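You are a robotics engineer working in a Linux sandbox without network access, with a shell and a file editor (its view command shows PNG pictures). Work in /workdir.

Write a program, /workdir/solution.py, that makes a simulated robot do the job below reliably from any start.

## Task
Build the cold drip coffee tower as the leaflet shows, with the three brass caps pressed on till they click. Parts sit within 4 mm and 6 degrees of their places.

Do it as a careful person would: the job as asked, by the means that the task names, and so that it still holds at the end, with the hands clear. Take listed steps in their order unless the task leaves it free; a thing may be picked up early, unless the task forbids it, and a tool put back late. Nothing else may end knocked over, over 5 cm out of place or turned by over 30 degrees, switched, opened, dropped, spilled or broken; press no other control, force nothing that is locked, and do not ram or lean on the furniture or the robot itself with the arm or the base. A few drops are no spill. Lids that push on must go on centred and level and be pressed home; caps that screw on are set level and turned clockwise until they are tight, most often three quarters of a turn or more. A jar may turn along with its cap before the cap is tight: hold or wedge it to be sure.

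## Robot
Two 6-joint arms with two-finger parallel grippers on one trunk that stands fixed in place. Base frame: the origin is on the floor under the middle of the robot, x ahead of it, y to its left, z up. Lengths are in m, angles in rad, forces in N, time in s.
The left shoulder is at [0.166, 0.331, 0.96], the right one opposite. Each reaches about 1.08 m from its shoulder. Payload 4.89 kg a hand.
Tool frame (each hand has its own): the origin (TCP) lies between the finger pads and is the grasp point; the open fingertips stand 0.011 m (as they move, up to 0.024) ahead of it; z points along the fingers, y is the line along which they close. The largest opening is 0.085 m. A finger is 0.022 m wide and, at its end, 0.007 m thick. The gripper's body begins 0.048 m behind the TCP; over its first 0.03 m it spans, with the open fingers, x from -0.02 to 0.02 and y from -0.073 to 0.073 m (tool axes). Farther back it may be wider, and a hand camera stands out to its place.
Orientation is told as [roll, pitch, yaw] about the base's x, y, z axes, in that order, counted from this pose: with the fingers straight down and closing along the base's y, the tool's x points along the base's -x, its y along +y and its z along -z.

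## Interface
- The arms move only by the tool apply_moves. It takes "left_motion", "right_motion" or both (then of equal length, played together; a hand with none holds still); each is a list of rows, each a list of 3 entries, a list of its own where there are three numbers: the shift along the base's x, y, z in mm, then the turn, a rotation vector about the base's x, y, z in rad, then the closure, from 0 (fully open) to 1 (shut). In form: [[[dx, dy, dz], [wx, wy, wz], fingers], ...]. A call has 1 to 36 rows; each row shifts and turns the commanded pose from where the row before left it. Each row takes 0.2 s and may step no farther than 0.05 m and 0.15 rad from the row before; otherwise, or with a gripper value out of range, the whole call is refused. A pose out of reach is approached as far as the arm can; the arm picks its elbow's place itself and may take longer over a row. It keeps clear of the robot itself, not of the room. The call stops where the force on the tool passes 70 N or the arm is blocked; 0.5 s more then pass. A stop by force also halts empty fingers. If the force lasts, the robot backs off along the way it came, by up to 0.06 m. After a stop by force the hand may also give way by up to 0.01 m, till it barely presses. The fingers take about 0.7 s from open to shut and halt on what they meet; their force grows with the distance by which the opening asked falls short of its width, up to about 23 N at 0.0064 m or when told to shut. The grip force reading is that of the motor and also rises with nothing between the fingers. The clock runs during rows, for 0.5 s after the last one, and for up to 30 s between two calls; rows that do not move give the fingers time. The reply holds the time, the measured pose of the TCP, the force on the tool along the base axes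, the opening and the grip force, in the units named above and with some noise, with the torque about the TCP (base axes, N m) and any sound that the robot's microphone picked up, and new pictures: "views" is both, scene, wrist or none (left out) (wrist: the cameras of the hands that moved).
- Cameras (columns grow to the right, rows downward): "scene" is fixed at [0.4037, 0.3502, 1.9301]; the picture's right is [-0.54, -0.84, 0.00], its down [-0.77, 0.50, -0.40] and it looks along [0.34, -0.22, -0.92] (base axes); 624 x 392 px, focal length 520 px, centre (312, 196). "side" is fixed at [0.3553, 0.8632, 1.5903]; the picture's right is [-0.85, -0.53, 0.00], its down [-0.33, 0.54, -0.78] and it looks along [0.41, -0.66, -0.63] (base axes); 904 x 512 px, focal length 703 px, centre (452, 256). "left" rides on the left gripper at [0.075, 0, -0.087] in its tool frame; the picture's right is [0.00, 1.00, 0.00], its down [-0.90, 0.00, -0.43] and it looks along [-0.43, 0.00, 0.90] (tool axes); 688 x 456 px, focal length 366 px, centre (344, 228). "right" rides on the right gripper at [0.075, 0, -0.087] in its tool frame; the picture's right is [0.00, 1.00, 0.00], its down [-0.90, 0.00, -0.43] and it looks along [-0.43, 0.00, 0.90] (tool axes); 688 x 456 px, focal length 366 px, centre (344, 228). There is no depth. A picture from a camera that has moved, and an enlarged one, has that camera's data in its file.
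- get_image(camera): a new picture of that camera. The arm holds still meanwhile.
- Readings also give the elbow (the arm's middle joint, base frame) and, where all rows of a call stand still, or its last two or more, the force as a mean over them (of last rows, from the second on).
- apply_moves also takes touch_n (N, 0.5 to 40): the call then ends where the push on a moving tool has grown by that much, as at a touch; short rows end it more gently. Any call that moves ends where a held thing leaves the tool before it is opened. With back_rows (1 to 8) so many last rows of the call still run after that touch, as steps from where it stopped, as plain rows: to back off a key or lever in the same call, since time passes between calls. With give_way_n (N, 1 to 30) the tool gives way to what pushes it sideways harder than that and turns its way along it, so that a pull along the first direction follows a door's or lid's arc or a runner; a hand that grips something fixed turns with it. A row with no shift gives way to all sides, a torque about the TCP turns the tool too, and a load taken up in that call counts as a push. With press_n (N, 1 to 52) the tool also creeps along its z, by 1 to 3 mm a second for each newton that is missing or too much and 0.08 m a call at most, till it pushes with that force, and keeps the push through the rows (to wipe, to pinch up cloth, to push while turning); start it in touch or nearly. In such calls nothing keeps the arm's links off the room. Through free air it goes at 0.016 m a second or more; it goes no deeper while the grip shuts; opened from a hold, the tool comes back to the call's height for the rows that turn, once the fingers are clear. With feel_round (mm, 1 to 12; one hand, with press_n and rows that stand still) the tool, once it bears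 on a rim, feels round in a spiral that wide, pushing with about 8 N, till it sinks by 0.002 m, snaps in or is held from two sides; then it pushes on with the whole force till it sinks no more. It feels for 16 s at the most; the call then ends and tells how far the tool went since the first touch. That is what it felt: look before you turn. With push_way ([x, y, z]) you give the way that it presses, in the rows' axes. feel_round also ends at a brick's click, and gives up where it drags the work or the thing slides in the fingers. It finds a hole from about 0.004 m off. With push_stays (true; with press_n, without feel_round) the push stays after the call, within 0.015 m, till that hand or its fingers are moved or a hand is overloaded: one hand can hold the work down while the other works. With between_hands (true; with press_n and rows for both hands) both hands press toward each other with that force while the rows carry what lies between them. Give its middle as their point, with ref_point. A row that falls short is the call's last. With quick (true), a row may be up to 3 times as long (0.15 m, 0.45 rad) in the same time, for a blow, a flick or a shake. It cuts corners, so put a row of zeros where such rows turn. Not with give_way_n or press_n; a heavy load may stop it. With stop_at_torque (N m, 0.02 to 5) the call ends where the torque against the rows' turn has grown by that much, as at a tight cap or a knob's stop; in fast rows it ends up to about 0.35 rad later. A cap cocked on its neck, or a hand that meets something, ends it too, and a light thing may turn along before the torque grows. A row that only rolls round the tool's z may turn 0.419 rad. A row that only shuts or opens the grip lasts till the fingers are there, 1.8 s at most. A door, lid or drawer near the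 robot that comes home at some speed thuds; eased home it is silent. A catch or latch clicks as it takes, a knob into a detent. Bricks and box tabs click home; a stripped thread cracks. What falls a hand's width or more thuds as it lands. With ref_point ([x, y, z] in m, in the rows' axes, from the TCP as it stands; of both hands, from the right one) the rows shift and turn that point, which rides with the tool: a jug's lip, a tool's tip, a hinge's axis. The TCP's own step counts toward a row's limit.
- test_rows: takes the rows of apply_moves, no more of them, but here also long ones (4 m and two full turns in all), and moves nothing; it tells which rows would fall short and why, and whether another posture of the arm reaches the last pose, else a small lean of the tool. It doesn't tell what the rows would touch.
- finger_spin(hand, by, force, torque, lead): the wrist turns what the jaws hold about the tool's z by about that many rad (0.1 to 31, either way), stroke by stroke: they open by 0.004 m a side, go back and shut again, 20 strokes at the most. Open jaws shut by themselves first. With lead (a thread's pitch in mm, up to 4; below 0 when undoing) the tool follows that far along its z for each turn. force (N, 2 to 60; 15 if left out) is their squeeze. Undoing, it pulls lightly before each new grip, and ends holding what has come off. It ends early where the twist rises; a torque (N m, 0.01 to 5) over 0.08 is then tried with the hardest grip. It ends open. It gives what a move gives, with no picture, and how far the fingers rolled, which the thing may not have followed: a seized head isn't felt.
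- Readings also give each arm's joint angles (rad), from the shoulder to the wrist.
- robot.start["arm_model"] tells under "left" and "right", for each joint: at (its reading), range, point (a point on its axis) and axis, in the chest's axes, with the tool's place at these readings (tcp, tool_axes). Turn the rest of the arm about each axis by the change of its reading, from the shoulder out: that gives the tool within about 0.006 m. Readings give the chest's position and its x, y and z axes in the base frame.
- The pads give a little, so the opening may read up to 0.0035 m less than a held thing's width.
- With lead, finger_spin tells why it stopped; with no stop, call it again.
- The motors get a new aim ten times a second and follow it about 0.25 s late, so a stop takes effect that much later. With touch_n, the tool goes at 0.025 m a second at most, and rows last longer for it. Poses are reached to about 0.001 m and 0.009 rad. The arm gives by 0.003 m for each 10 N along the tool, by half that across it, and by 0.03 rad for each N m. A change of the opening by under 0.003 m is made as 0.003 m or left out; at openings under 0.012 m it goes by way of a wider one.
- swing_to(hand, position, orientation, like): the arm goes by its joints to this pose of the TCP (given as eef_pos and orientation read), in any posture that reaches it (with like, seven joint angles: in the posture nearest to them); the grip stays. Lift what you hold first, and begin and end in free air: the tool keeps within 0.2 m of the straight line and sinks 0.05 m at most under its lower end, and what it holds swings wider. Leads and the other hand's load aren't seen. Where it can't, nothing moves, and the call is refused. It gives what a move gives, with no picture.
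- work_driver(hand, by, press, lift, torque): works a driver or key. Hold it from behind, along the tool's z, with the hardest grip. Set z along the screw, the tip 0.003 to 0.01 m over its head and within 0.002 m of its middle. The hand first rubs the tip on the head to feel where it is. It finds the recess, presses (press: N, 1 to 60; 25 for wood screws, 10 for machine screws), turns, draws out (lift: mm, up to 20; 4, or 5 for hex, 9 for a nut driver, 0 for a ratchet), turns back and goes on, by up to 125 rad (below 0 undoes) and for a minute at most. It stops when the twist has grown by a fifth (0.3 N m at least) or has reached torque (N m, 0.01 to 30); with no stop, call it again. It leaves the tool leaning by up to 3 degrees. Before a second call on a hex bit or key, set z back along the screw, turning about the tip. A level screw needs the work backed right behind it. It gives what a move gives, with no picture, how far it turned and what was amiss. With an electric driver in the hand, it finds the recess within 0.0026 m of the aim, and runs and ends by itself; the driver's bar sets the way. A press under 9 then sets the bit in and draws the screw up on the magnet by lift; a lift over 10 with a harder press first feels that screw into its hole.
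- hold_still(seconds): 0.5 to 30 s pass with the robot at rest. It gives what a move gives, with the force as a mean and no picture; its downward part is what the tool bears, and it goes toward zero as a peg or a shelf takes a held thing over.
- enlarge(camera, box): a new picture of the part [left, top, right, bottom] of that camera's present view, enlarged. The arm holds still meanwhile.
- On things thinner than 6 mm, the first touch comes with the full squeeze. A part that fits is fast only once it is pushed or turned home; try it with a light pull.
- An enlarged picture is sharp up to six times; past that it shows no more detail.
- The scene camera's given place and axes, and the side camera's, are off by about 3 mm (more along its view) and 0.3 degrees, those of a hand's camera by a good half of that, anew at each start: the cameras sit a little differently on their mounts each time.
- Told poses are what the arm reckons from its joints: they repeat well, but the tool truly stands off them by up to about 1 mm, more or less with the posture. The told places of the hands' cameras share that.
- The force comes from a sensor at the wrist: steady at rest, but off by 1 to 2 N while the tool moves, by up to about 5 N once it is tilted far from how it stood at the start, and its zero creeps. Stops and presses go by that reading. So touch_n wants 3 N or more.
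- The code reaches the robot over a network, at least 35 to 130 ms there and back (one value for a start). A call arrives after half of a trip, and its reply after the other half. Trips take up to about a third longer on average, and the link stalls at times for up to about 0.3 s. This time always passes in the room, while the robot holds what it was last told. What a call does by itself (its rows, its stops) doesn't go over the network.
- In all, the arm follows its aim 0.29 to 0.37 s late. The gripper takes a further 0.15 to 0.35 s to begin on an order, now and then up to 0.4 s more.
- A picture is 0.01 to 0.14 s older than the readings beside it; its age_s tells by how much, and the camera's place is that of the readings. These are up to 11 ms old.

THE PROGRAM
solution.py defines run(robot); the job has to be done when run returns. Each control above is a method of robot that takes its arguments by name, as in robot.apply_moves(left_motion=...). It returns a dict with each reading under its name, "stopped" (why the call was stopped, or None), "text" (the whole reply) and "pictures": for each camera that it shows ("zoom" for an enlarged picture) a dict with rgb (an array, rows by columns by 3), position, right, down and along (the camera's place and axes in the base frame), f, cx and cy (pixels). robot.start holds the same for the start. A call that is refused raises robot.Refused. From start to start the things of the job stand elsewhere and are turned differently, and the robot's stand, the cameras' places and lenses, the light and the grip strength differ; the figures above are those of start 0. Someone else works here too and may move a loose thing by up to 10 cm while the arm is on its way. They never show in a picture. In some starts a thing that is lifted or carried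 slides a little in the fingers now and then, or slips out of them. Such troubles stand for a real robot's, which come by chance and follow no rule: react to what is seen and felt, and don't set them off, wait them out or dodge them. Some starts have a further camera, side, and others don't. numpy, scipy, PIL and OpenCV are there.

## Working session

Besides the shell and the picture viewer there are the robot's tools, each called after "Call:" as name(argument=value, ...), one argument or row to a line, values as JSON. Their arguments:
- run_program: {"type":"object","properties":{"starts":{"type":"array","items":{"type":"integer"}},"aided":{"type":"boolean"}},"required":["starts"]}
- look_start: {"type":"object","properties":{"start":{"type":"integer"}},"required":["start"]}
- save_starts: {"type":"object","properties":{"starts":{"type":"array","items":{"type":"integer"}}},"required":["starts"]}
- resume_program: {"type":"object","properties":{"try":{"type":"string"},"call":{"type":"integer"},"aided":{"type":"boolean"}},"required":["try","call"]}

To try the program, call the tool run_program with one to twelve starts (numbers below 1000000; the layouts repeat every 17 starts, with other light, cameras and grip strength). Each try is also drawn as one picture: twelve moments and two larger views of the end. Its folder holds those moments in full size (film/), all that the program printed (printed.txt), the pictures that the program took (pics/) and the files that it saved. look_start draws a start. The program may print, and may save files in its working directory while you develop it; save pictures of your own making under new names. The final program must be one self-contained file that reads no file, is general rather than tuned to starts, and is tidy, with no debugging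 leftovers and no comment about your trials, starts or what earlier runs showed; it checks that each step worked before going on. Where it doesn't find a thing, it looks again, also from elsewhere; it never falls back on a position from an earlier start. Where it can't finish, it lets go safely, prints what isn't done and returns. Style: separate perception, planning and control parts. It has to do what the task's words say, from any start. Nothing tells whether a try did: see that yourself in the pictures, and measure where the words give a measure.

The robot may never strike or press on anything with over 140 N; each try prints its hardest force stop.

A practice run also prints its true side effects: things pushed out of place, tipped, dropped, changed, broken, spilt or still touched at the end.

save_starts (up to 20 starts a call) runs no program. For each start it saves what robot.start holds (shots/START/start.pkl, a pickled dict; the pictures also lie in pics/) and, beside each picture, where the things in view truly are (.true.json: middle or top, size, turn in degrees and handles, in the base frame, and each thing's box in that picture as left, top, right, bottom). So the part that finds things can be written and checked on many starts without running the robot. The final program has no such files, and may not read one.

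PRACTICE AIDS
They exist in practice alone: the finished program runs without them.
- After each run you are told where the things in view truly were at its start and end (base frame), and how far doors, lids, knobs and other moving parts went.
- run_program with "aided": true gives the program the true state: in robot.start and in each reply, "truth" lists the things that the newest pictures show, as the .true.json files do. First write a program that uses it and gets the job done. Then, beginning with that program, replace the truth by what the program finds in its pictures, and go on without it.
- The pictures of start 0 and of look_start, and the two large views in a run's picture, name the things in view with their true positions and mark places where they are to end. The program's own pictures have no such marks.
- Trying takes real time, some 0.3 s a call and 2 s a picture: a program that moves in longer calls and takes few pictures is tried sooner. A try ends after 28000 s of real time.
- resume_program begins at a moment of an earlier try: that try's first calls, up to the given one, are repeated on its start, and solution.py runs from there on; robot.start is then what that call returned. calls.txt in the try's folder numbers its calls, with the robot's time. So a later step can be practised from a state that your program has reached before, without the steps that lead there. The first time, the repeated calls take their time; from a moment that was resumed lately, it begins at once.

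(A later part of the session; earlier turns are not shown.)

```bash
cd /workdir; ls; wc -l src/*.py dev/*.py
```

```text
dev
pics
runs
shots
solution.py
src
start0
   103 src/a_geometry.py
   373 src/b_shapes.py
   126 src/c_robot_model.py
   275 src/d_perception.py
   349 src/e_finding.py
   427 src/f_planning.py
   161 src/g_control.py
   438 src/h_job.py
     5 dev/build.py
    41 dev/data.py
    68 dev/dbg.py
    18 dev/e1.py
    23 dev/e2.py
    38 dev/e3.py
    22 dev/e4.py
    22 dev/e5.py
     8 dev/ed.py
    49 dev/lib0.py
    15 dev/mont.py
    35 dev/rect.py
    22 dev/rp.py
  2252 dev/sol.py
    12 dev/viz.py
     9 dev/worlds.py
  4891 total
```

```bash
cd /workdir; cat src/h_job.py
```

```text
def pointing_down(x, y, z, tilt=0.0):
    return frame((x, y, z)) @ turn(-Y * tilt) @ frame(rotation=FINGERS_DOWN)


WAITING = {"left": pointing_down(0.45, 0.6, 1.1), "right": pointing_down(0.45, -0.6, 1.1)}
OVERVIEWS = [{"left": pointing_down(0.7, 0.46, 1.08), "right": pointing_down(0.7, -0.42, 1.08)},
             {"left": pointing_down(0.72, 0.2, 1.08), "right": pointing_down(0.72, -0.16, 1.08)},
             {"left": pointing_down(0.85, 0.22, 1.08, 0.15), "right": pointing_down(0.87, -0.4, 1.06, 0.15)},
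             {"left": pointing_down(0.6, 0.36, 1.02, 0.5), "right": pointing_down(0.62, -0.26, 1.0, 0.55)}]


class Pilot:
    """Leads the arms through free air, round all that is known."""

    def __init__(self, body, world):
        self.body, self.world = body, world

    def withdraw(self, hand):
        if apart(self.body.tool(hand), WAITING[hand]) > 20 * MM:
            self.travel(Arm(hand), Arm(hand).joints(WAITING[hand][None])[0], self.body.opening(hand))

    def reach(self, arm, tool, opening, load=None):
        """Brings a hand to a pose, with the other arm out of its way."""
        self.withdraw(HANDS[arm.hand == HANDS[0]])
        self.travel(arm, arm.joints(tool[None])[0], opening, load)

    def travel(self, arm, joints, opening, load=None):
        present = self.body.arm(arm.hand)
        if present != arm:
            self.travel(present, present.threshold, self.body.opening(arm.hand))
            self.body.swing(arm)
        if load:
            skin = carry(inverse(load.hold), load.thing.shape.skin)
            router = Router(arm, self.world.without(load.thing), opening, skin)
        else:
            router = Router(arm, self.world.things, opening)
            self.body.set_fingers(arm.hand, opening)
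        corners = router.route(self.body.joints(arm.hand), joints)
        if corners is None:
            raise Trouble(f"no free way for the {arm.hand} hand")
        self.body.travel(arm, corners, 0.75 if load else 1.0)

    def look_at(self, points, distances, arms=ARMS):
        """A view of the points from wherever they show best; None if they can't be seen."""
        for arm, joints in plan_looks(self.world.things, points, distances, arms)[:1]:
            self.reach(arm, arm.poses(joints[None])[0], FULL_OPENING)
            return self.body.look(arm.hand)[0]
        return None


# ============================================================================
# The job
# ============================================================================

class Scout:
    """Keeps the world model true: finds the things, and checks that they are where they are thought to be."""

    def __init__(self, pilot):
        self.pilot, self.body, self.world = pilot, pilot.body, pilot.world

    def survey(self):
        """Calibrates the cameras and finds the whole kit."""
        body, shots = self.body, {hand: [] for hand in HANDS}
        for poses in [WAITING] + OVERVIEWS:
            body.go({hand: straight(body.tool(hand), poses[hand]) for hand in HANDS})
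            if poses is WAITING:
                overview = body.overlook()
            for hand in HANDS:
                shots[hand].append(body.look(hand))
        views = []
        for hand in HANDS:
            body.mounts[hand] = calibrate_mount([view for view, _ in shots[hand][:3]])
            own = [view.taken_from(tool @ body.mounts[hand], view.blockers) for view, tool in shots[hand][1:]]
            body.greys[hand] = table_grey(own, TABLE_HEIGHT)
            for view in own:
                view.grey = body.greys[hand]
            views += own
        overview.grey = body.greys["scene"] = table_grey([overview], TABLE_HEIGHT)
        self.search(views, [overview])

    def look_at_thing(self, thing):
        return self.pilot.look_at(all_points([thing]), np.array([0.15, 0.2, 0.28]) + thing.shape.radius)

    def search(self, views=(), far_views=()):
        """Looks into the views, then at doubtful sightings and at unseen places, till nothing is missing."""
        world, views, checked = self.world, list(views), []
        places = grid(np.arange(0.62, 1.11, 0.02), np.arange(-0.6, 0.62, 0.02), [TABLE_HEIGHT + 12 * MM])
        hopes = 0.02 + np.max([np.exp(-(norm(places[:, :2] - pose[:2, 3]) / 0.13) ** 2)
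                               for poses in world.lost.values() for pose in poses] + [0 * places[:, 0]], 0)
        for _ in range(20):
            finder = Finder(world, views, list(far_views), checked)
            doubtful = [sighting.thing for kind in world.missing() if views for sighting in finder.find(kind)]
            if not world.missing():
                world.lost.clear()
                return
            unchecked = [thing for thing in doubtful if not finder.was_checked(thing)]
            if unchecked:
                checked.append(unchecked[0].middle)
                view = self.look_at_thing(unchecked[0])
            else:
                hopes[distance_to(world.things, places + 10 * MM * Z, 20 * MM) < 12 * MM] = 0
                for view in views:
                    hopes[view.sees(places, world.things) & (norm(places - view.eye) < 0.55)] *= 0.01
                close = norm(places[:, None] - places) < 0.07
                aimed = close[np.argmax(close @ hopes)] & (hopes > 0.1 * hopes.max())
                hopes[aimed] *= 0.4
                view = self.pilot.look_at(places[aimed], (0.26, 0.32))
            views += [view] * bool(view)
        raise Trouble(f"not found: {', '.join(world.missing())}")

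    def verify(self, thing, view=None, *other_poses):
        """Refines a thing's pose from the view or from a look of its own, and gives it up as lost if it isn't there."""
        for look in (lambda: view, lambda: self.look_at_thing(thing)):
            view = look()
            if view:
                fit = EdgeFitter([thing], [view], self.world.without(thing)).fit(resting(thing, 1.5))
                if fit.support > 0.3 and fit.seen > 12:
                    thing.pose = fit.motion @ thing.pose
                    return
        if view and fit.seen > 12:
            self.world.lose(thing, *other_poses)
            raise Trouble(f"the {thing.kind} isn't in its place")


class Handler:
    """Picks things up and puts them down."""

    # Where a part that doesn't go in is tried next (mm): along the camera's view, which tells least, and across it.
    PROBES = [(0, 0), (0, 0), (3, 0), (-3, 0), (0, 3), (0, -3), (6, 0), (-6, 0), (4, 4), (-4, -4), (4, -4), (-4, 4)]

    def __init__(self, scout):
        self.scout, self.pilot, self.body, self.world = scout, scout.pilot, scout.body, scout.world
        self.load = None

    # --- Picking up

    def pick(self, thing, transfer):
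        """Takes a thing up; False if it lies otherwise than the transfer was planned for."""
        access, hand, others, planned = transfer.pick, transfer.arm.hand, self.world.without(thing), thing.pose
        self.pilot.reach(transfer.arm, shifted(access.tool, access.empty_way), access.opening)
        sighting = confirm(thing, [self.body.look(hand)[0]], others)
        if sighting.merit < 0.5:
            self.world.lose(thing)
            raise Trouble(f"the {thing.kind} isn't where it was")
        moved, thing.pose = norm(sighting.thing.middle - thing.middle), sighting.thing.pose
        if moved > 5 * MM or norm(turn_between(planned, thing.pose)) > 8 * DEG:
            return False
        tool = thing.pose @ inverse(planned) @ access.tool
        self.body.move(hand, shifted(tool, 0.8 * access.empty_way))
        try:
            self.body.feel_along(hand, tool, 7)
            self.grasp(thing, transfer, inverse(tool) @ thing.pose, sighting.support)
        except Trouble:
            self.let_go(hand, access.opening, shifted(tool, access.empty_way))
            self.world.lose(thing)
            raise
        lifted = shifted(thing.pose, access.loaded_way)
        self.body.move(hand, lifted @ self.load.hold, 0.35)
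        self.inspect_load()
        if lifted[2, 3] - thing.position[2] > 3 * MM:
            self.body.move(hand, shifted(self.body.tool(hand), Z * (lifted[2, 3] - thing.position[2])), 0.35)
        return True

    def grasp(self, thing, transfer, meant, support):
        """Shuts the fingers on a thing that is meant to have this pose in the tool's frame."""
        hand = transfer.arm.hand
        view, tool = self.body.look(hand)
        fit = EdgeFitter([thing], [view], self.world.without(thing)).fit(resting(thing, 1.2))
        if fit.support < 0.45 * support:
            raise Trouble(f"the {thing.kind} isn't between the fingers")
        self.body.set_fingers(hand, 0)
        if abs(self.body.opening(hand) - transfer.grip.width + 1 * MM) > 4 * MM:
            raise Trouble(f"the fingers didn't shut on the {thing.kind} as they should")
        # The pads square the thing up; only its offsets within their plane remain.
        seen, contact = inverse(tool) @ fit.motion @ thing.pose, Z * 10 * MM
        twist = np.r_[carry(seen @ inverse(meant), contact) - contact, turn_between(meant, seen)] * [1, 0, 1, 0, 1, 0]
        hold = inverse(twisted(meant, twist, contact))
        illusion = fit_illusion(thing.moved(fit.motion), view, self.world.without(thing))
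        thing.pose = tool @ inverse(hold)
        self.load = Load(thing, transfer.arm, transfer.grip, hold, illusion.support, illusion.motion[:3, 3] @ tool[:3, :3])

    def holds(self):
        return self.body.opening(self.load.arm.hand) > 4 * MM and not self.body.slipped

    def inspect_load(self):
        """Measures how the thing sits in the hand; gives the view and the tool's pose in the thing's frame."""
        load, thing = self.load, self.load.thing
        view, tool = self.body.look(load.arm.hand)
        if not self.holds():
            raise Trouble(f"the {thing.kind} slipped out of the hand")
        illusion = tool[:3, :3] @ load.illusion
        thing.pose = shifted(tool @ inverse(load.hold), illusion)
        fit, slid = fit_in_hand(thing, tool, view, self.world.without(thing), load.support)
        thing.pose = shifted(fit.motion @ thing.pose, -illusion)
        hold = inverse(thing.pose) @ tool
        if slid:
            if apart(hold, load.hold) > 2 * MM or norm(turn_between(hold, load.hold)) > 2 * DEG:
                load.grip = Grip(hold, load.grip.width)
            load.hold, load.support = hold, fit.support
        return view, hold

    # --- Putting down

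    def let_go(self, hand, opening, clear):
        self.body.set_fingers(hand, opening)
        self.body.move(hand, clear, 0.4)

    def aligned(self, target, hold):
        """The tool's pose, turned no more than needed, that brings the held thing to the target."""
        if self.load.thing.kind != "plate":
            off = inverse(target) @ self.body.tool(self.load.arm.hand) @ inverse(hold)
            target = target @ turn(Z * np.arctan2(off[1, 0] - off[0, 1], off[0, 0] + off[1, 1]))
        return target @ hold

    def lower(self, tool, depth, force=5):
        """Lowers the hand to the tool's pose till it touches; tells how far above that pose it stopped."""
        hand = self.load.arm.hand
        heights = [self.body.tool(hand)[2, 3] - tool[2, 3]]
        while heights[-1] > -7 * MM:
            delicate = heights[-1] < 7 * MM or heights[-1] > depth - 6 * MM
            heights.append(heights[-1] - (1.3 if delicate else 4) * MM)
        self.body.follow({hand: [shifted(tool, Z * height) for height in heights]}, touch_n=force)
        if not self.holds():
            raise Trouble(f"the {self.load.thing.kind} slipped out of the hand")
        return self.body.tool(hand)[2, 3] - tool[2, 3]

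    def insert(self, aim, depth):
        """Lowers the held thing into its place, which `aim` finds in a view; gives the pose that it was aimed at."""
        hand = self.load.arm.hand
        for along, across in np.array(self.PROBES) * MM:
            for _ in range(3):
                view, hold = self.inspect_load()
                target = aim(view)
                tool = self.aligned(target, hold)
                tool = shifted(tool, along * unit(np.cross(tool[:3, 1], Z)) + across * tool[:3, 1])
                way = shifted(tool, Z * (depth + 6 * MM))
                far = norm((way - self.body.tool(hand))[:2, 3]) > 7 * MM or norm(turn_between(way, self.body.tool(hand))) > 5 * DEG
                self.body.move(hand, shifted(way, Z * 6 * MM * far), 0.3)
                if not far:
                    break
            height = self.lower(tool, depth)
            if 2.5 * MM < height < depth - 6 * MM:
                height = self.lower(tool, depth, 10)
            if height < max(4 * MM, depth - 8 * MM):
                return tool @ inverse(hold)
            self.body.move(hand, shifted(self.body.tool(hand), Z * (depth + 10 * MM - height)), 0.3)
        raise Trouble(f"the {self.load.thing.kind} doesn't go in")

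    def press_home(self):
        """Presses the held cap down, ever harder, till it is heard to click; tells whether it was."""
        for force in (18, 26, 34, 40):
            if not self.body.clicked:
                self.body.press_down(self.load.arm.hand, force)
        return self.body.clicked

    def release(self, opening, way):
        """Opens the hand and draws it back; gives the pose in which the thing was let go."""
        load, self.load = self.load, None
        tool = self.body.tool(load.arm.hand)
        load.thing.pose = tool @ inverse(load.hold)
        self.let_go(load.arm.hand, opening, shifted(tool, way))
        return load.thing.pose

    def seat(self, target, depth, aim=None):
        """Takes the held thing into its place; gives the hand's access and the thing's pose there."""
        load, thing = self.load, self.load.thing
        access = plan_putting(load, target, depth, self.world.without(thing))
        if not access:
            raise Trouble(f"the {thing.kind} can't be put there as it is held")
        self.pilot.reach(load.arm, shifted(access.tool, access.loaded_way), load.grip.width, load)
        self.body.sounds.clear()
        try:
            return access, self.insert(aim or (lambda view: target), depth)
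        except Trouble:
            if not self.holds():
                self.world.lose(thing, self.release(access.opening, access.empty_way), target)
            raise

    def leave(self, access, pose):
        """Lets the seated thing go, and checks that it stays."""
        thing, hand = self.load.thing, self.load.arm.hand
        released = self.release(access.opening, access.empty_way)
        thing.pose = pose
        self.scout.verify(thing, self.body.look(hand)[0], released)

    def put(self, target, depth):
        self.leave(*self.seat(target, depth))

    def empty_hand(self):
        """Puts a thing that is still held aside, or gives one up as lost that has fallen."""
        load, thing, hand = self.load, self.load.thing, self.load.arm.hand
        others = self.world.without(thing)
        self.body.stand(hand, 4)
        if self.holds():
            tipped = (table_places(thing.kind, lean, others) for lean in (0, 90, 55))
            for pose, depth in itertools.chain(parking_places(thing.kind, others), *tipped):
                if plan_putting(load, pose, depth, others):
                    return self.put(pose, depth)
            self.set_down_anyhow()
        way = 0.04 * (Z - self.body.tool(hand)[:3, 2])
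        self.release(min(load.grip.width + 10 * MM, FULL_OPENING), way)
        self.world.lose(thing)

    def set_down_anyhow(self):
        """Lowers the held thing onto a free place till it or the hand touches."""
        load, hand = self.load, self.load.arm.hand
        for spot in free_spots(load.thing.kind, self.world.without(load.thing), 5):
            tool = frame(spot + 0.17 * Z, self.body.tool(hand)[:3, :3])
            if not np.isnan(load.arm.joints(np.array([tool, shifted(tool, -0.16 * Z)]))).any():
                self.pilot.reach(load.arm, tool, load.grip.width, load)
                self.body.follow({hand: straight(tool, shifted(tool, -0.16 * Z), 0.12)}, touch_n=5)
                return


class Job:
    """Follows the leaflet, and takes stock after whatever goes wrong."""

    MOST_TROUBLES = 8

    def __init__(self, robot):
        self.body, self.world = Body(robot), World()
        self.pilot = Pilot(self.body, self.world)
        self.scout = Scout(self.pilot)
        self.handler = Handler(self.scout)
        self.built, self.steps, self.clicked = {}, [], set()

    def aim(self, step, view):
        """The step's target as a view of the hand shows it."""
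        whole, bearers = fit_bearers(step, self.built, view, self.world.things)
        if whole.seen > 40 and whole.support < 0.15:
            raise Trouble("the tower isn't where it was")
        return step.target(bearers)

    def check_storey(self, arms=ARMS):
        """Looks at the parts that have been built in since the last plate."""
        parts = list(itertools.takewhile(lambda part: part.kind not in ("plate", "base"), reversed(self.built.values())))
        tops = np.vstack([carry(part.pose, circle(5 * MM, part.shape.high[2], 4)) for part in parts])
        view = self.pilot.look_at(tops, (0.24, 0.3), arms)
        for part in parts:
            self.scout.verify(part, view)

    def fit_part(self, step):
        """Brings a part one transfer nearer to its place in the tower."""
        target, depth = step.target(self.built), step.depth * MM
        thing = min(self.world.all(step.kind, placed=False),
                    key=lambda each: (apart(each.pose, target) > 40 * MM, each.middle[0]))
        if step in self.clicked and apart(thing.pose, target) < 10 * MM:
            thing.placed, self.built[step.name] = True, thing
            return
        plan = plan_transfers(thing, self.world.without(thing), target, depth)
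        transfer = plan[0] if plan else plan_righting(thing, self.world.without(thing))
        if not transfer:
            raise Trouble(f"no way to get at the {step.kind}")
        if len(plan) == 1 and step.kind == "plate":
            self.check_storey([transfer.arm])
        if not self.handler.pick(thing, transfer):
            return
        if len(plan) != 1:
            self.handler.put(transfer.target, transfer.depth)
            return
        access, pose = self.handler.seat(target, depth, partial(self.aim, step))
        if step.kind == "cap" and self.handler.press_home():
            self.clicked.add(step)
        thing.placed, self.built[step.name] = True, thing
        self.handler.leave(access, pose)

    def clear_the_way(self):
        """Parks the parts that would be hard to get at once the tower has grown."""
        built, loose = dict(self.built), [thing for thing in self.world.things if not thing.placed]
        for step in self.steps_left():
            target = step.target(built)
            thing = min((each for each in loose if each.kind == step.kind), key=lambda each: each.middle[0])
            loose.remove(thing)
            later = loose + list(built.values())
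            if norm((thing.middle - built["base"].middle)[:2]) < 0.3 and step.kind != "plate":
                cost = pick_cost(thing, later)
                if cost > GOOD_TRANSFER - 1 and pick_cost(thing, self.world.without(thing)) < cost - 1:
                    for _ in range(3):
                        plan = plan_transfers(thing, self.world.without(thing), target, step.depth * MM, later)
                        if plan and self.handler.pick(thing, plan[0]):
                            self.handler.put(plan[0].target, plan[0].depth)
                            break
            built[step.name] = Thing(step.kind, target)

    def steps_left(self):
        return [step for step in self.steps if step.name not in self.built]

    def take_stock(self):
        """Empties the hand, finds what is lost, and strikes what has left the tower off the list."""
        if self.handler.load:
            self.handler.empty_hand()
        if self.world.missing():
            self.scout.search(far_views=[self.body.overlook()])
        base = self.world.all("base")[0]
        motion, base.placed = base.pose @ inverse(self.built["base"].pose), True
        self.built = {name: part for name, part in self.built.items() if part in self.world.things}
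        if "base" not in self.built:
            for part in self.built.values():
                part.pose = motion @ part.pose
            self.built = {"base": base, **self.built}

    def build(self):
        self.scout.survey()
        self.built["base"] = self.world.all("base")[0]
        self.steps, attempts = leaflet_steps(self.built["base"]), Counter()
        while self.steps_left():
            step = self.steps_left()[0]
            attempts[step.name] += 1
            if attempts[step.name] > self.MOST_TROUBLES:
                raise Trouble(f"the {step.kind} couldn't be built in")
            try:
                self.take_stock()
                step = self.steps_left()[0]
                if step is self.steps[2]:
                    self.clear_the_way()
                self.fit_part(step)
            except Trouble as trouble:
                print(f"Setback: {trouble}")
        self.check_storey()

    def finish(self):
        """Puts down what is still held, and takes the hands clear."""
        for action in [self.handler.empty_hand] * bool(self.handler.load) + [partial(self.pilot.withdraw, hand) for hand in HANDS]:
            try:
                action()
            except Trouble as trouble:
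                print(f"Setback: {trouble}")


def run(robot):
    job = Job(robot)
    try:
        job.build()
    except Trouble as trouble:
        print(f"Giving up: {trouble}.  Not done: {', '.join(step.name for step in job.steps_left()) or 'the check'}.")
    job.finish()
```

```bash
cd /workdir; cat src/f_planning.py
```

```text
# ============================================================================
# Planning
# ============================================================================

ROOMY = 25 * MM
PAD_MARGIN, HAND_MARGIN, ARM_MARGIN = 1.2 * MM, 1 * MM, 8 * MM
# By how much the open fingers stand wider than the thing between them, and the cost of that.
SLACKS = {22 * MM: 0.0, 12 * MM: 0.5, 6 * MM: 1.5}


def gaps(things, balls):
    """The gap between each ball and the nearest thing or the table, cut off where it is roomy."""
    centres, radii = balls[..., :3].reshape(-1, 3), balls[..., 3].ravel()
    distance = centres[:, 2] - TABLE_HEIGHT
    for size in (radii < 16 * MM, radii >= 16 * MM):
        within = radii[size].max(initial=0) + ROOMY
        distance[size] = np.minimum(distance[size], distance_to(things, centres[size], within))
    return np.minimum(distance - radii, ROOMY).reshape(balls.shape[:-1])


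def spare_room(arm, joints, opening, things):
    """For each set of joint angles, the room beyond the margins: at the pads, and at the rest of the arm."""
    spare, reached = np.full((len(joints), 2), -1.0), ~np.isnan(joints[:, 0])
    if reached.any():
        hand, links = placed_balls(arm.poses(joints[reached]), hand_balls(opening)), arm.balls(joints[reached])
        camera, forearm = hand[:, -3:-2], links[:, :-4]
        folded = norm(camera[..., :3] - forearm[..., :3]) - camera[..., 3] - forearm[..., 3]
        at_hand, at_links = gaps(things, hand), np.minimum(gaps(things, links).min(1), folded.min(1) - 10 * MM)
        spare[reached, 0] = at_hand[:, :PAD_BALLS].min(1) - PAD_MARGIN
        spare[reached, 1] = np.minimum(at_hand[:, PAD_BALLS:].min(1) - HAND_MARGIN, at_links - ARM_MARGIN)
    return spare


def strain(joints, spare):
    """A cost for postures near the arm's limits and in tight places; endless where they are ruled out."""
    elbow, wrist, roll = joints[:, 2], np.abs(joints[:, 4]), np.abs(joints[:, 5])
    posture = 2 * np.maximum([0.65 - elbow, np.abs(wrist - np.pi / 2) - 0.8, roll - 2.6], 0).sum(0) + 0.1 * roll
    tightness = np.sum([2 * MM, 8 * MM] / (np.maximum(spare, 0) + 1.5 * MM), 1)
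    return np.where(spare.min(1) > 0, posture + tightness, np.inf)


@dataclass(eq=False)
class Grip:
    """A way to hold a thing: the tool's pose in the thing's frame, and the width between the pads."""
    hold: np.ndarray
    width: float
    cost: float = 0.0


# Where round things are gripped: the radius there, and heights over the foot, the best first.
BANDS = {"long post": (11.5, (90, 70, 110, 125)), "short post": (11.5, (70, 55, 90)), "carafe": (27, (72, 76)),
         "funnel": (28, (33, 36)), "chamber": (27.5, (66, 72)), "sieve": (28, (56, 58.5)),
         "spreader": (7.8, (19, 21)), "cap": (11, (12, 15)), "globe": (26.8, (116, 118)),
         "stopper": (29, (13, 15.5)), "needle": (10, (110, 112.5, 115))}
TILTS = np.array([0, 12, 22, 30, 38, 45, 52, 60, 68, 76, 90, 105, 120, 135, 150, 180]) * DEG


def pinch(contact, width, tilt, bite, aside=0):
    """The tool that pinches along y at the contact's pose, tilted about y.

    Its tips are `bite` beyond the contact, and its pads' middle is `aside` from it (mm).
    """
    return contact @ turn(-Y * tilt) @ frame((aside * MM, 0, fingertip(width) - bite * MM), FINGERS_DOWN)


def round_grips(kind, fine):
    radius, heights = BANDS[kind]
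    tilts = steps(150, 4) * DEG if fine else np.r_[TILTS, -TILTS[1:-1]]
    contacts = [(7, 0), (3.5, 0), (4.5, 6), (4.5, -6)] if fine else [(16, 0), (10, 0), (5.5, 0)]
    for (rank, height), tilt, (bite, aside) in itertools.product(enumerate(heights), tilts, contacts):
        hold = pinch(frame(Z * height * MM), 2 * radius * MM, tilt, bite, aside)
        sights = carry(inverse(hold @ CAMERA_MOUNT), [(0, 0, 0), (0, 0, -35 * MM)])
        unseen = np.sum(np.abs(np.arctan2(sights[:, 1], sights[:, 2])) > 28 * DEG)
        cost = 0.15 * rank + 4 / bite + 0.15 * abs(aside) + 0.5 * unseen + 0.7 * abs(tilt - 25 * DEG) ** 0.5
        yield Grip(hold, 2 * radius * MM, cost)


def end_grips(kind):
    """One pad goes on the thing's foot, the other one on its top."""
    shape = SHAPES[kind]
    for side, aside, bite in itertools.product((1, -1), (0, 5, -5), (8, 5.5, 3.5)):
        contact = frame(shape.middle) @ turn(X * side * np.pi / 2)
        yield Grip(pinch(contact, shape.high[2], 0, bite, aside), shape.high[2], 1 + 4 / bite + 0.1 * abs(aside))


def plate_grips():
    """One finger goes into the middle hole, the other one on the edge."""
    board = SHAPES["plate"].solids[0]
    for side, half_turn, tilt in itertools.product(range(4), (0, np.pi), steps(32, 4) * DEG):
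        finger = 11 * MM / np.cos(tilt) + board.half[2] * abs(np.tan(tilt))
        width = board.half[1] - np.sqrt(board.holes[0, 2] ** 2 - finger ** 2)
        contact = turn(Z * side * np.pi / 2) @ upright((0, width / 2 - board.half[1], board.half[2]), half_turn)
        for bite in (12, 4):
            yield Grip(pinch(contact, width, tilt, bite), width, 6 / bite + 5 * abs(tilt))


@cache
def grips_of(kind, manner="usual"):
    """The usual, the fine or the endwise grips in which nothing but the pads' faces touches the thing."""
    if manner == "endwise":
        candidates = end_grips(kind) if kind in ("cap", "spreader", "stopper") else []
    else:
        candidates = plate_grips() if kind == "plate" else round_grips(kind, manner == "fine")
    grips = []
    for grip in candidates:
        balls = placed_balls(grip.hold[None], hand_balls(grip.width))[0]
        room = SHAPES[kind].distance(balls[:, :3], 60 * MM) - balls[:, 3]
        faces = grid(steps(11, 1.375) * MM, [-grip.width / 2, grip.width / 2], fingertip(grip.width) - np.r_[0:37:2] * MM)
        pressed_in = -SHAPES[kind].distance(carry(grip.hold, faces), 1 * MM).min()
        if pressed_in < 0.45 * MM and room[PAD_BALLS:].min() > 3.5 * MM:
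            grips.append(grip)
    return grips


@dataclass
class Load:
    """A thing in a hand: the grip that is planned with, the hold as measured, and how it showed when it was gripped.

    `illusion` is the shift, in the tool's frame, from where the thing is to where the hand's camera shows it.
    """
    thing: Thing
    arm: Arm
    grip: Grip
    hold: np.ndarray
    support: float
    illusion: np.ndarray


@dataclass
class Access:
    """How a hand gets at a thing: its pose there, and the shifts by which it leaves, empty and loaded."""
    tool: np.ndarray
    opening: float
    empty_way: np.ndarray
    loaded_way: np.ndarray


class Site:
    """The ways in which one arm can hold a thing at one pose, by grip and by spin about the thing's axis."""

    def __init__(self, arm, thing, others, grips, rise=0.0, step=15, least_room=2 * MM):
        self.arm, self.thing, self.others, self.rise, self.accesses = arm, thing, others, rise, {}
        self.least_room = least_room
        spins = np.array([turn(Z * spin) for spin in np.arange(0, 1 if thing.kind == "plate" else 360, step) * DEG])
        tools = thing.pose @ spins @ np.array([grip.hold for grip in grips])[:, None]
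        joints = arm.joints(tools.reshape(-1, 4, 4))
        joints[tools[..., 2, 2].ravel() > 0.3] = np.nan
        costs = [strain(batch, spare_room(arm, batch, grips[0].width, others))
                 for batch in np.array_split(joints, len(joints) // 3000 + 1)]
        self.grips, self.tools, self.costs = grips, tools, np.concatenate(costs).reshape(tools.shape[:2])

    def narrowed(self):
        """Drops the grips that are ruled out; None if all are."""
        kept = np.flatnonzero(np.isfinite(self.costs.min(1)))
        self.grips, self.tools, self.costs = [self.grips[k] for k in kept], self.tools[kept], self.costs[kept]
        return self if len(kept) else None

    def along(self, tool, shifts, opening, things):
        joints = self.arm.joints(np.array([shifted(tool, shift) for shift in shifts]))
        spare = spare_room(self.arm, joints, opening, things)
        jumps = np.r_[False, np.abs(np.diff(joints, axis=0)).max(1) > 0.5]
        return np.where(jumps, np.inf, strain(joints, spare))

    def empty_way(self, tool, width):
        """The cost, the opening and the shift of the best straight way out for the open hand."""
        back, ways = -tool[:3, 2], []
        itself = self.thing.shape.distance
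        directions = [back, unit(back + Z), Z, unit(back * [1, 1, 0] + 0.05 * Z)]
        for (rank, direction), slack in itertools.product(enumerate(directions), SLACKS):
            opening, shifts = min(width + slack, FULL_OPENING), np.outer(np.linspace(0, 0.1, 15), direction)
            balls = placed_balls(np.array([inverse(self.thing.pose) @ shifted(tool, shift) for shift in shifts]),
                                 hand_balls(opening))
            room = (itself(balls[..., :3].reshape(-1, 3), 60 * MM).reshape(len(shifts), -1) - balls[..., 3]).min(1)
            costs = np.where(room > self.least_room, self.along(tool, shifts, opening, self.others), np.inf)
            costs = np.maximum.accumulate(costs) + 12 * (0.1 - norm(shifts)) + 0.3 * rank + SLACKS[slack]
            end = int(np.argmin(np.where(room > 8 * MM, costs, np.inf)[7:])) + 7
            ways.append((costs[end], opening, shifts[end]))
            if costs[end] < 2 + SLACKS[slack]:
                break
        return min(ways, key=lambda way: way[0])

    def loaded_way(self, tool, width):
        """The cost and the shift of a straight way out that brings the held thing clear of the others."""
        skin = carry(self.thing.pose, self.thing.shape.skin)
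        lengths = np.arange(0, 0.15, 0.006)
        sideways = [] if self.rise else [unit(-tool[:3, 2] * [1, 1, 0] + 0.04 * Z)]
        for direction in [Z] + sideways:
            shifts = np.outer(lengths, direction)
            room = distance_to(self.others, (skin + shifts[:, None]).reshape(-1, 3), ROOMY).reshape(len(shifts), -1).min(1)
            costs = np.where(room > min(room[0], 0) - 1.5 * MM, self.along(tool, shifts, width, self.others), np.inf)
            costs = np.maximum.accumulate(costs) + 80 * np.maximum(18 * MM - room, 0)
            costs += 50 * np.maximum(max(self.rise, 20 * MM) + 16 * MM - lengths, 0) + lengths
            end = int(np.argmin(np.where((room > 5 * MM) & (lengths > self.rise), costs, np.inf)))
            if end:
                return costs[end], shifts[end]
        return np.inf, None

    def settle(self, index):
        """The access by a grip's cheapest spin; None while that spin's cost is still being raised to its true one."""
        key = index, int(np.argmin(self.costs[index]))
        if key in self.accesses:
            return self.accesses[key]
        tool, width = self.tools[key], self.grips[index].width
        cost, loaded = self.loaded_way(tool, width)
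        if np.isfinite(cost):
            empty_cost, opening, empty = self.empty_way(tool, width)
            cost, self.accesses[key] = (cost + empty_cost) / 2, Access(tool, opening, empty, loaded)
        self.costs[key] = max(cost - 0.4, self.costs[key])
        return None


def common_grip(sites, limit=np.inf):
    """The cheapest grip that suits all the sites, as (cost, grip, accesses); None if none is under the limit."""
    own = np.array([grip.cost for grip in sites[0].grips])
    while True:
        totals = own + sum(site.costs.min(1) for site in sites)
        index = int(np.argmin(totals))
        if not totals[index] < limit:
            return None
        accesses = [site.settle(index) for site in sites]
        if None not in accesses:
            return totals[index], sites[0].grips[index], accesses


@dataclass
class Transfer:
    """One arm takes a thing to a pose; `depth` is how far the thing goes into or onto something there."""
    arm: Arm
    grip: Grip
    pick: Access
    target: np.ndarray
    depth: float
    cost: float


RACK_DEPTHS = {"globe": 34, "chamber": 45, "funnel": 18, "needle": 100, "long post": 15, "short post": 15}
# The leans at which things are put down on the bare table.
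TABLE_LEANS = {"cap": 90, "plate": 0, "carafe": 0, "sieve": 0, "spreader": 0, "stopper": 0}


def free_spots(kind, others, count):
    """Places on the table with room for a thing and for a hand over it."""
    spots = grid(np.arange(0.66, 0.9, 0.02), np.arange(-0.5, 0.5, 0.02), [TABLE_HEIGHT])
    columns = (spots[:, None] + np.outer([0.008, 0.03, 0.06, 0.16, 0.28], Z)).reshape(-1, 3)
    room = distance_to(others, columns, 0.2).reshape(len(spots), -1).min(1)
    breadth = norm(SHAPES[kind].hull[:, :2]).max()
    merits = np.where((room > breadth + 30 * MM) & (spots[:, 0] > TABLE_EDGE + breadth + 30 * MM),
                      np.minimum(room, breadth + 0.09) - 0.15 * np.abs(spots[:, 1]), -np.inf)
    for _ in range(count):
        if np.isfinite(merits.max()):
            spot = spots[np.argmax(merits)]
            merits[norm(spots - spot) < 0.11] = -np.inf
            yield spot


def table_places(kind, lean, others):
    yaws = (0, 90, 180, 270) if kind == "plate" else (180, 135, 225, 90, 270, 0) if lean else (0,)
    for spot in free_spots(kind, others, 5):
        yield from ((upright(spot, yaw * DEG) @ rest_pose(kind, lean), 0.0) for yaw in yaws)


def parking_places(kind, others):
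    """Poses, with their depths, in which a thing can be put down for a while."""
    for slot in World(others).free_slots(kind):
        depth = RACK_DEPTHS.get(kind, 0) * MM
        yield from ((slot @ turn(Z * yaw), depth) for yaw in np.arange(0, 360, 90 if kind == "plate" else 360) * DEG)
    if kind in TABLE_LEANS:
        yield from table_places(kind, TABLE_LEANS[kind], others)


ARMS = [Arm(hand) for hand in HANDS]
# Ever wider searches for a way to pick a thing up: arms, manners of grip, the step in spin, and a surcharge.
SEARCHES = [(ARMS, ("usual",), 15, 0), (ARMS, ("endwise", "fine"), 5, 0),
            ([Arm(hand, flipped=True) for hand in HANDS], ("endwise", "fine"), 5, 6)]
GOOD_TRANSFER, REGRIP_SAVING = 6.0, 2.0


def pick_sites(thing, others, search=SEARCHES[0]):
    arms, manners, step, _ = search
    sites = [Site(arm, thing, others, grips_of(thing.kind, manner), step=step).narrowed()
             for arm in arms for manner in manners if grips_of(thing.kind, manner)]
    return sorted(filter(None, sites), key=lambda site: site.costs.min())


def pick_cost(thing, others):
    """How hard it is to pick the thing up at all."""
    best = np.inf
    for search in SEARCHES:
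        for site in pick_sites(thing, others, search) if best > GOOD_TRANSFER + search[3] else []:
            best = min(best, (common_grip([site], best) or [np.inf])[0] + search[3])
    return best


def best_transfer(picks, target, others, depth, limit=np.inf):
    """The cheapest transfer from one of the sites to the target pose."""
    best = None
    for pick in picks:
        if pick.costs.min() < limit:
            found = common_grip([pick, Site(pick.arm, Thing(pick.thing.kind, target), others, pick.grips, depth)], limit)
            if found:
                limit, grip, (access, _) = found
                best = Transfer(pick.arm, grip, access, target, depth, limit)
    return best


def plan_transfers(thing, others, target, depth, later=None):
    """The transfers that bring a thing to its target: straight there, or else by way of a parking place.

    With `later`, the things that will stand about when its turn comes, it is parked now in any case.
    """
    best, least = [], np.inf
    for search in SEARCHES:
        surcharge = search[3]
        picks = pick_sites(thing, others, search) if least > GOOD_TRANSFER + surcharge + 1 else []
        picks = [site for site in picks if common_grip([site], least - surcharge)]
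        direct = None if later else best_transfer(picks, target, others, depth, least - surcharge)
        if direct:
            best, least = [direct], direct.cost + surcharge
        for pose, sunk in parking_places(thing.kind, later or others) if picks and least > GOOD_TRANSFER else []:
            limit, regrip = least - surcharge + REGRIP_SAVING, pick_sites(Thing(thing.kind, pose), later or others)
            second = best_transfer(regrip, target, later or others, depth, limit)
            first = second and best_transfer(picks, pose, others, sunk, limit - second.cost)
            if first:
                best, least = [first, second], first.cost + second.cost + surcharge - REGRIP_SAVING
                if second.cost < GOOD_TRANSFER:
                    break
    return best


def plan_righting(thing, others):
    """For a thing that no plan suits: a transfer to a free place, as nearly upright as the hand can turn it."""
    for search in SEARCHES:
        picks = [site for site in pick_sites(thing, others, search) if common_grip([site])]
        for lean in sorted((0, 30, 55, 75, 90), reverse=thing.kind == "cap") if picks else ():
            for pose, depth in table_places(thing.kind, lean, others):
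                transfer = best_transfer(picks, pose, others, depth)
                if transfer:
                    return transfer
    return None


def plan_putting(load, target, depth, others):
    """How the hand gets at the target with the thing as it holds it; None if it can't."""
    for least_room in (2 * MM, -1 * MM):
        found = common_grip([Site(load.arm, Thing(load.thing.kind, target), others, [load.grip], depth, 5, least_room)])
        if found:
            return found[2][0]
    return None


class Router:
    """Finds an arm's way through free air, as corners in joint space."""

    LEVERS = np.array([0.9, 0.9, 0.6, 0.35, 0.3, 0.18])
    # Ever wider searches: the number of chance detours, and the room that is wanted beyond the margins.
    TRIES = [(0, 10 * MM), (30, 10 * MM), (90, 10 * MM), (91, 4 * MM), (200, 1 * MM)]

    def __init__(self, arm, things, opening, load=np.zeros((0, 3))):
        self.arm, self.things, self.opening = arm, things, opening
        self.load = np.c_[load, np.zeros(len(load))]

    def room(self, joints):
        load = gaps(self.things, placed_balls(self.arm.poses(joints), self.load))
        return np.minimum(spare_room(self.arm, joints, self.opening, self.things).min(1), load.min(1, initial=ROOMY))

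    def is_clear(self, joints, ends, rooms, wanted):
        """Whether each posture has room enough; near the ends it needs hardly more than they have."""
        poses, away = self.arm.poses(joints), norm((joints[:, None] - ends) * self.LEVERS)
        needed = np.minimum((np.minimum(rooms, 0.6 * rooms) - 1 * MM + 12 * wanted * away).min(1), wanted)
        over_table = min(TABLE_EDGE + 0.04, self.arm.poses(ends)[:, 0, 3].min() - 0.02)
        nearest = over_table if len(self.load) and wanted > 5 * MM else 0.33
        return (self.room(joints) > needed) & (poses[:, 0, 3] > nearest) & (poses[:, 2, 3] < 1.45)

    def detours(self, ends, count):
        """Postures above and before the two ends, and so many by chance about the way between them."""
        chance = np.random.default_rng(count)
        shifts = grid([0, -0.06, -0.16], [0], [0, 0.03, 0.07, 0.12, 0.18, 0.27])[1:]
        shares = np.r_[np.repeat([0, 1], len(shifts)), np.clip(chance.uniform(-0.4, 1.4, count), 0, 1)]
        poses = self.arm.poses(ends[0] + shares[:, None] * (ends[1] - ends[0]))
        strays = chance.uniform((-0.3, -0.2, -0.05), (0.05, 0.2, 0.35), (count, 3)) * chance.uniform(0.1, 1, (count, 1))
        poses[:, :3, 3] += np.vstack([shifts, shifts, strays])
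        joints = self.arm.joints(poses)
        return joints[~np.isnan(joints[:, 0])]

    def route(self, start, goal):
        ends = np.array([start, goal])
        rooms = self.room(ends)
        for count, wanted in self.TRIES:
            detours = self.detours(ends, count)
            corners = np.vstack([ends, detours[self.is_clear(detours, ends, rooms, wanted)]])
            lengths, clear = norm((corners[:, None] - corners) * self.LEVERS) + 0.1, set()
            while True:
                onward, path = dijkstra(lengths, indices=1, return_predecessors=True)[1], [0]
                while onward[path[-1]] >= 0:
                    path.append(onward[path[-1]])
                if path[-1] != 1:
                    break
                for leg in sorted(set(zip(path, path[1:])) - clear, key=min):
                    joints = np.linspace(*corners[list(leg)], int(lengths[leg] / (12 * MM)))
                    if not all(self.is_clear(part, ends, rooms, wanted).all() for part in (joints[3::6], joints)):
                        lengths[leg] = lengths[leg[::-1]] = np.inf
                        break
                    clear.add(leg)
                else:
                    return corners[path]
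        return None


def plan_looks(things, points, distances, arms):
    """Arms and their joint angles from which the hand's camera sees the points, the best first."""
    aim, looks = points.mean(0), []
    slants = [(0, 0)] + list(itertools.product((20, 38, 55, 70), range(0, 360, 30)))
    for (slant, bearing), distance in itertools.product(slants, distances):
        sight = upright(aim, bearing * DEG) @ turn(Y * (np.pi - slant * DEG)) @ frame(-Z * distance)
        tools = np.array([sight @ turn(Z * roll) @ turn(-X * 8 * DEG) for roll in np.arange(0, 360, 45) * DEG])
        looks.append((sight[:3, 3], 0.3 * abs(slant - 25) * DEG + distance, tools @ inverse(CAMERA_MOUNT)))
    options = []
    for arm in arms:
        joints = arm.joints(np.vstack([tools for _, _, tools in looks]))
        costs = strain(joints, spare_room(arm, joints, FULL_OPENING, things) - 8 * MM).reshape(len(looks), -1)
        for (eye, cost, _), rolls, postures in zip(looks, costs, joints.reshape(len(looks), -1, 6)):
            seen = in_sight(eye, points, things).mean() if np.isfinite(rolls.min()) else 0
            if seen:
                options.append((cost + 0.2 * rolls.min() - 3 * seen, arm, postures[np.argmin(rolls)]))
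    return [option[1:] for option in sorted(options, key=lambda option: option[0])]
```

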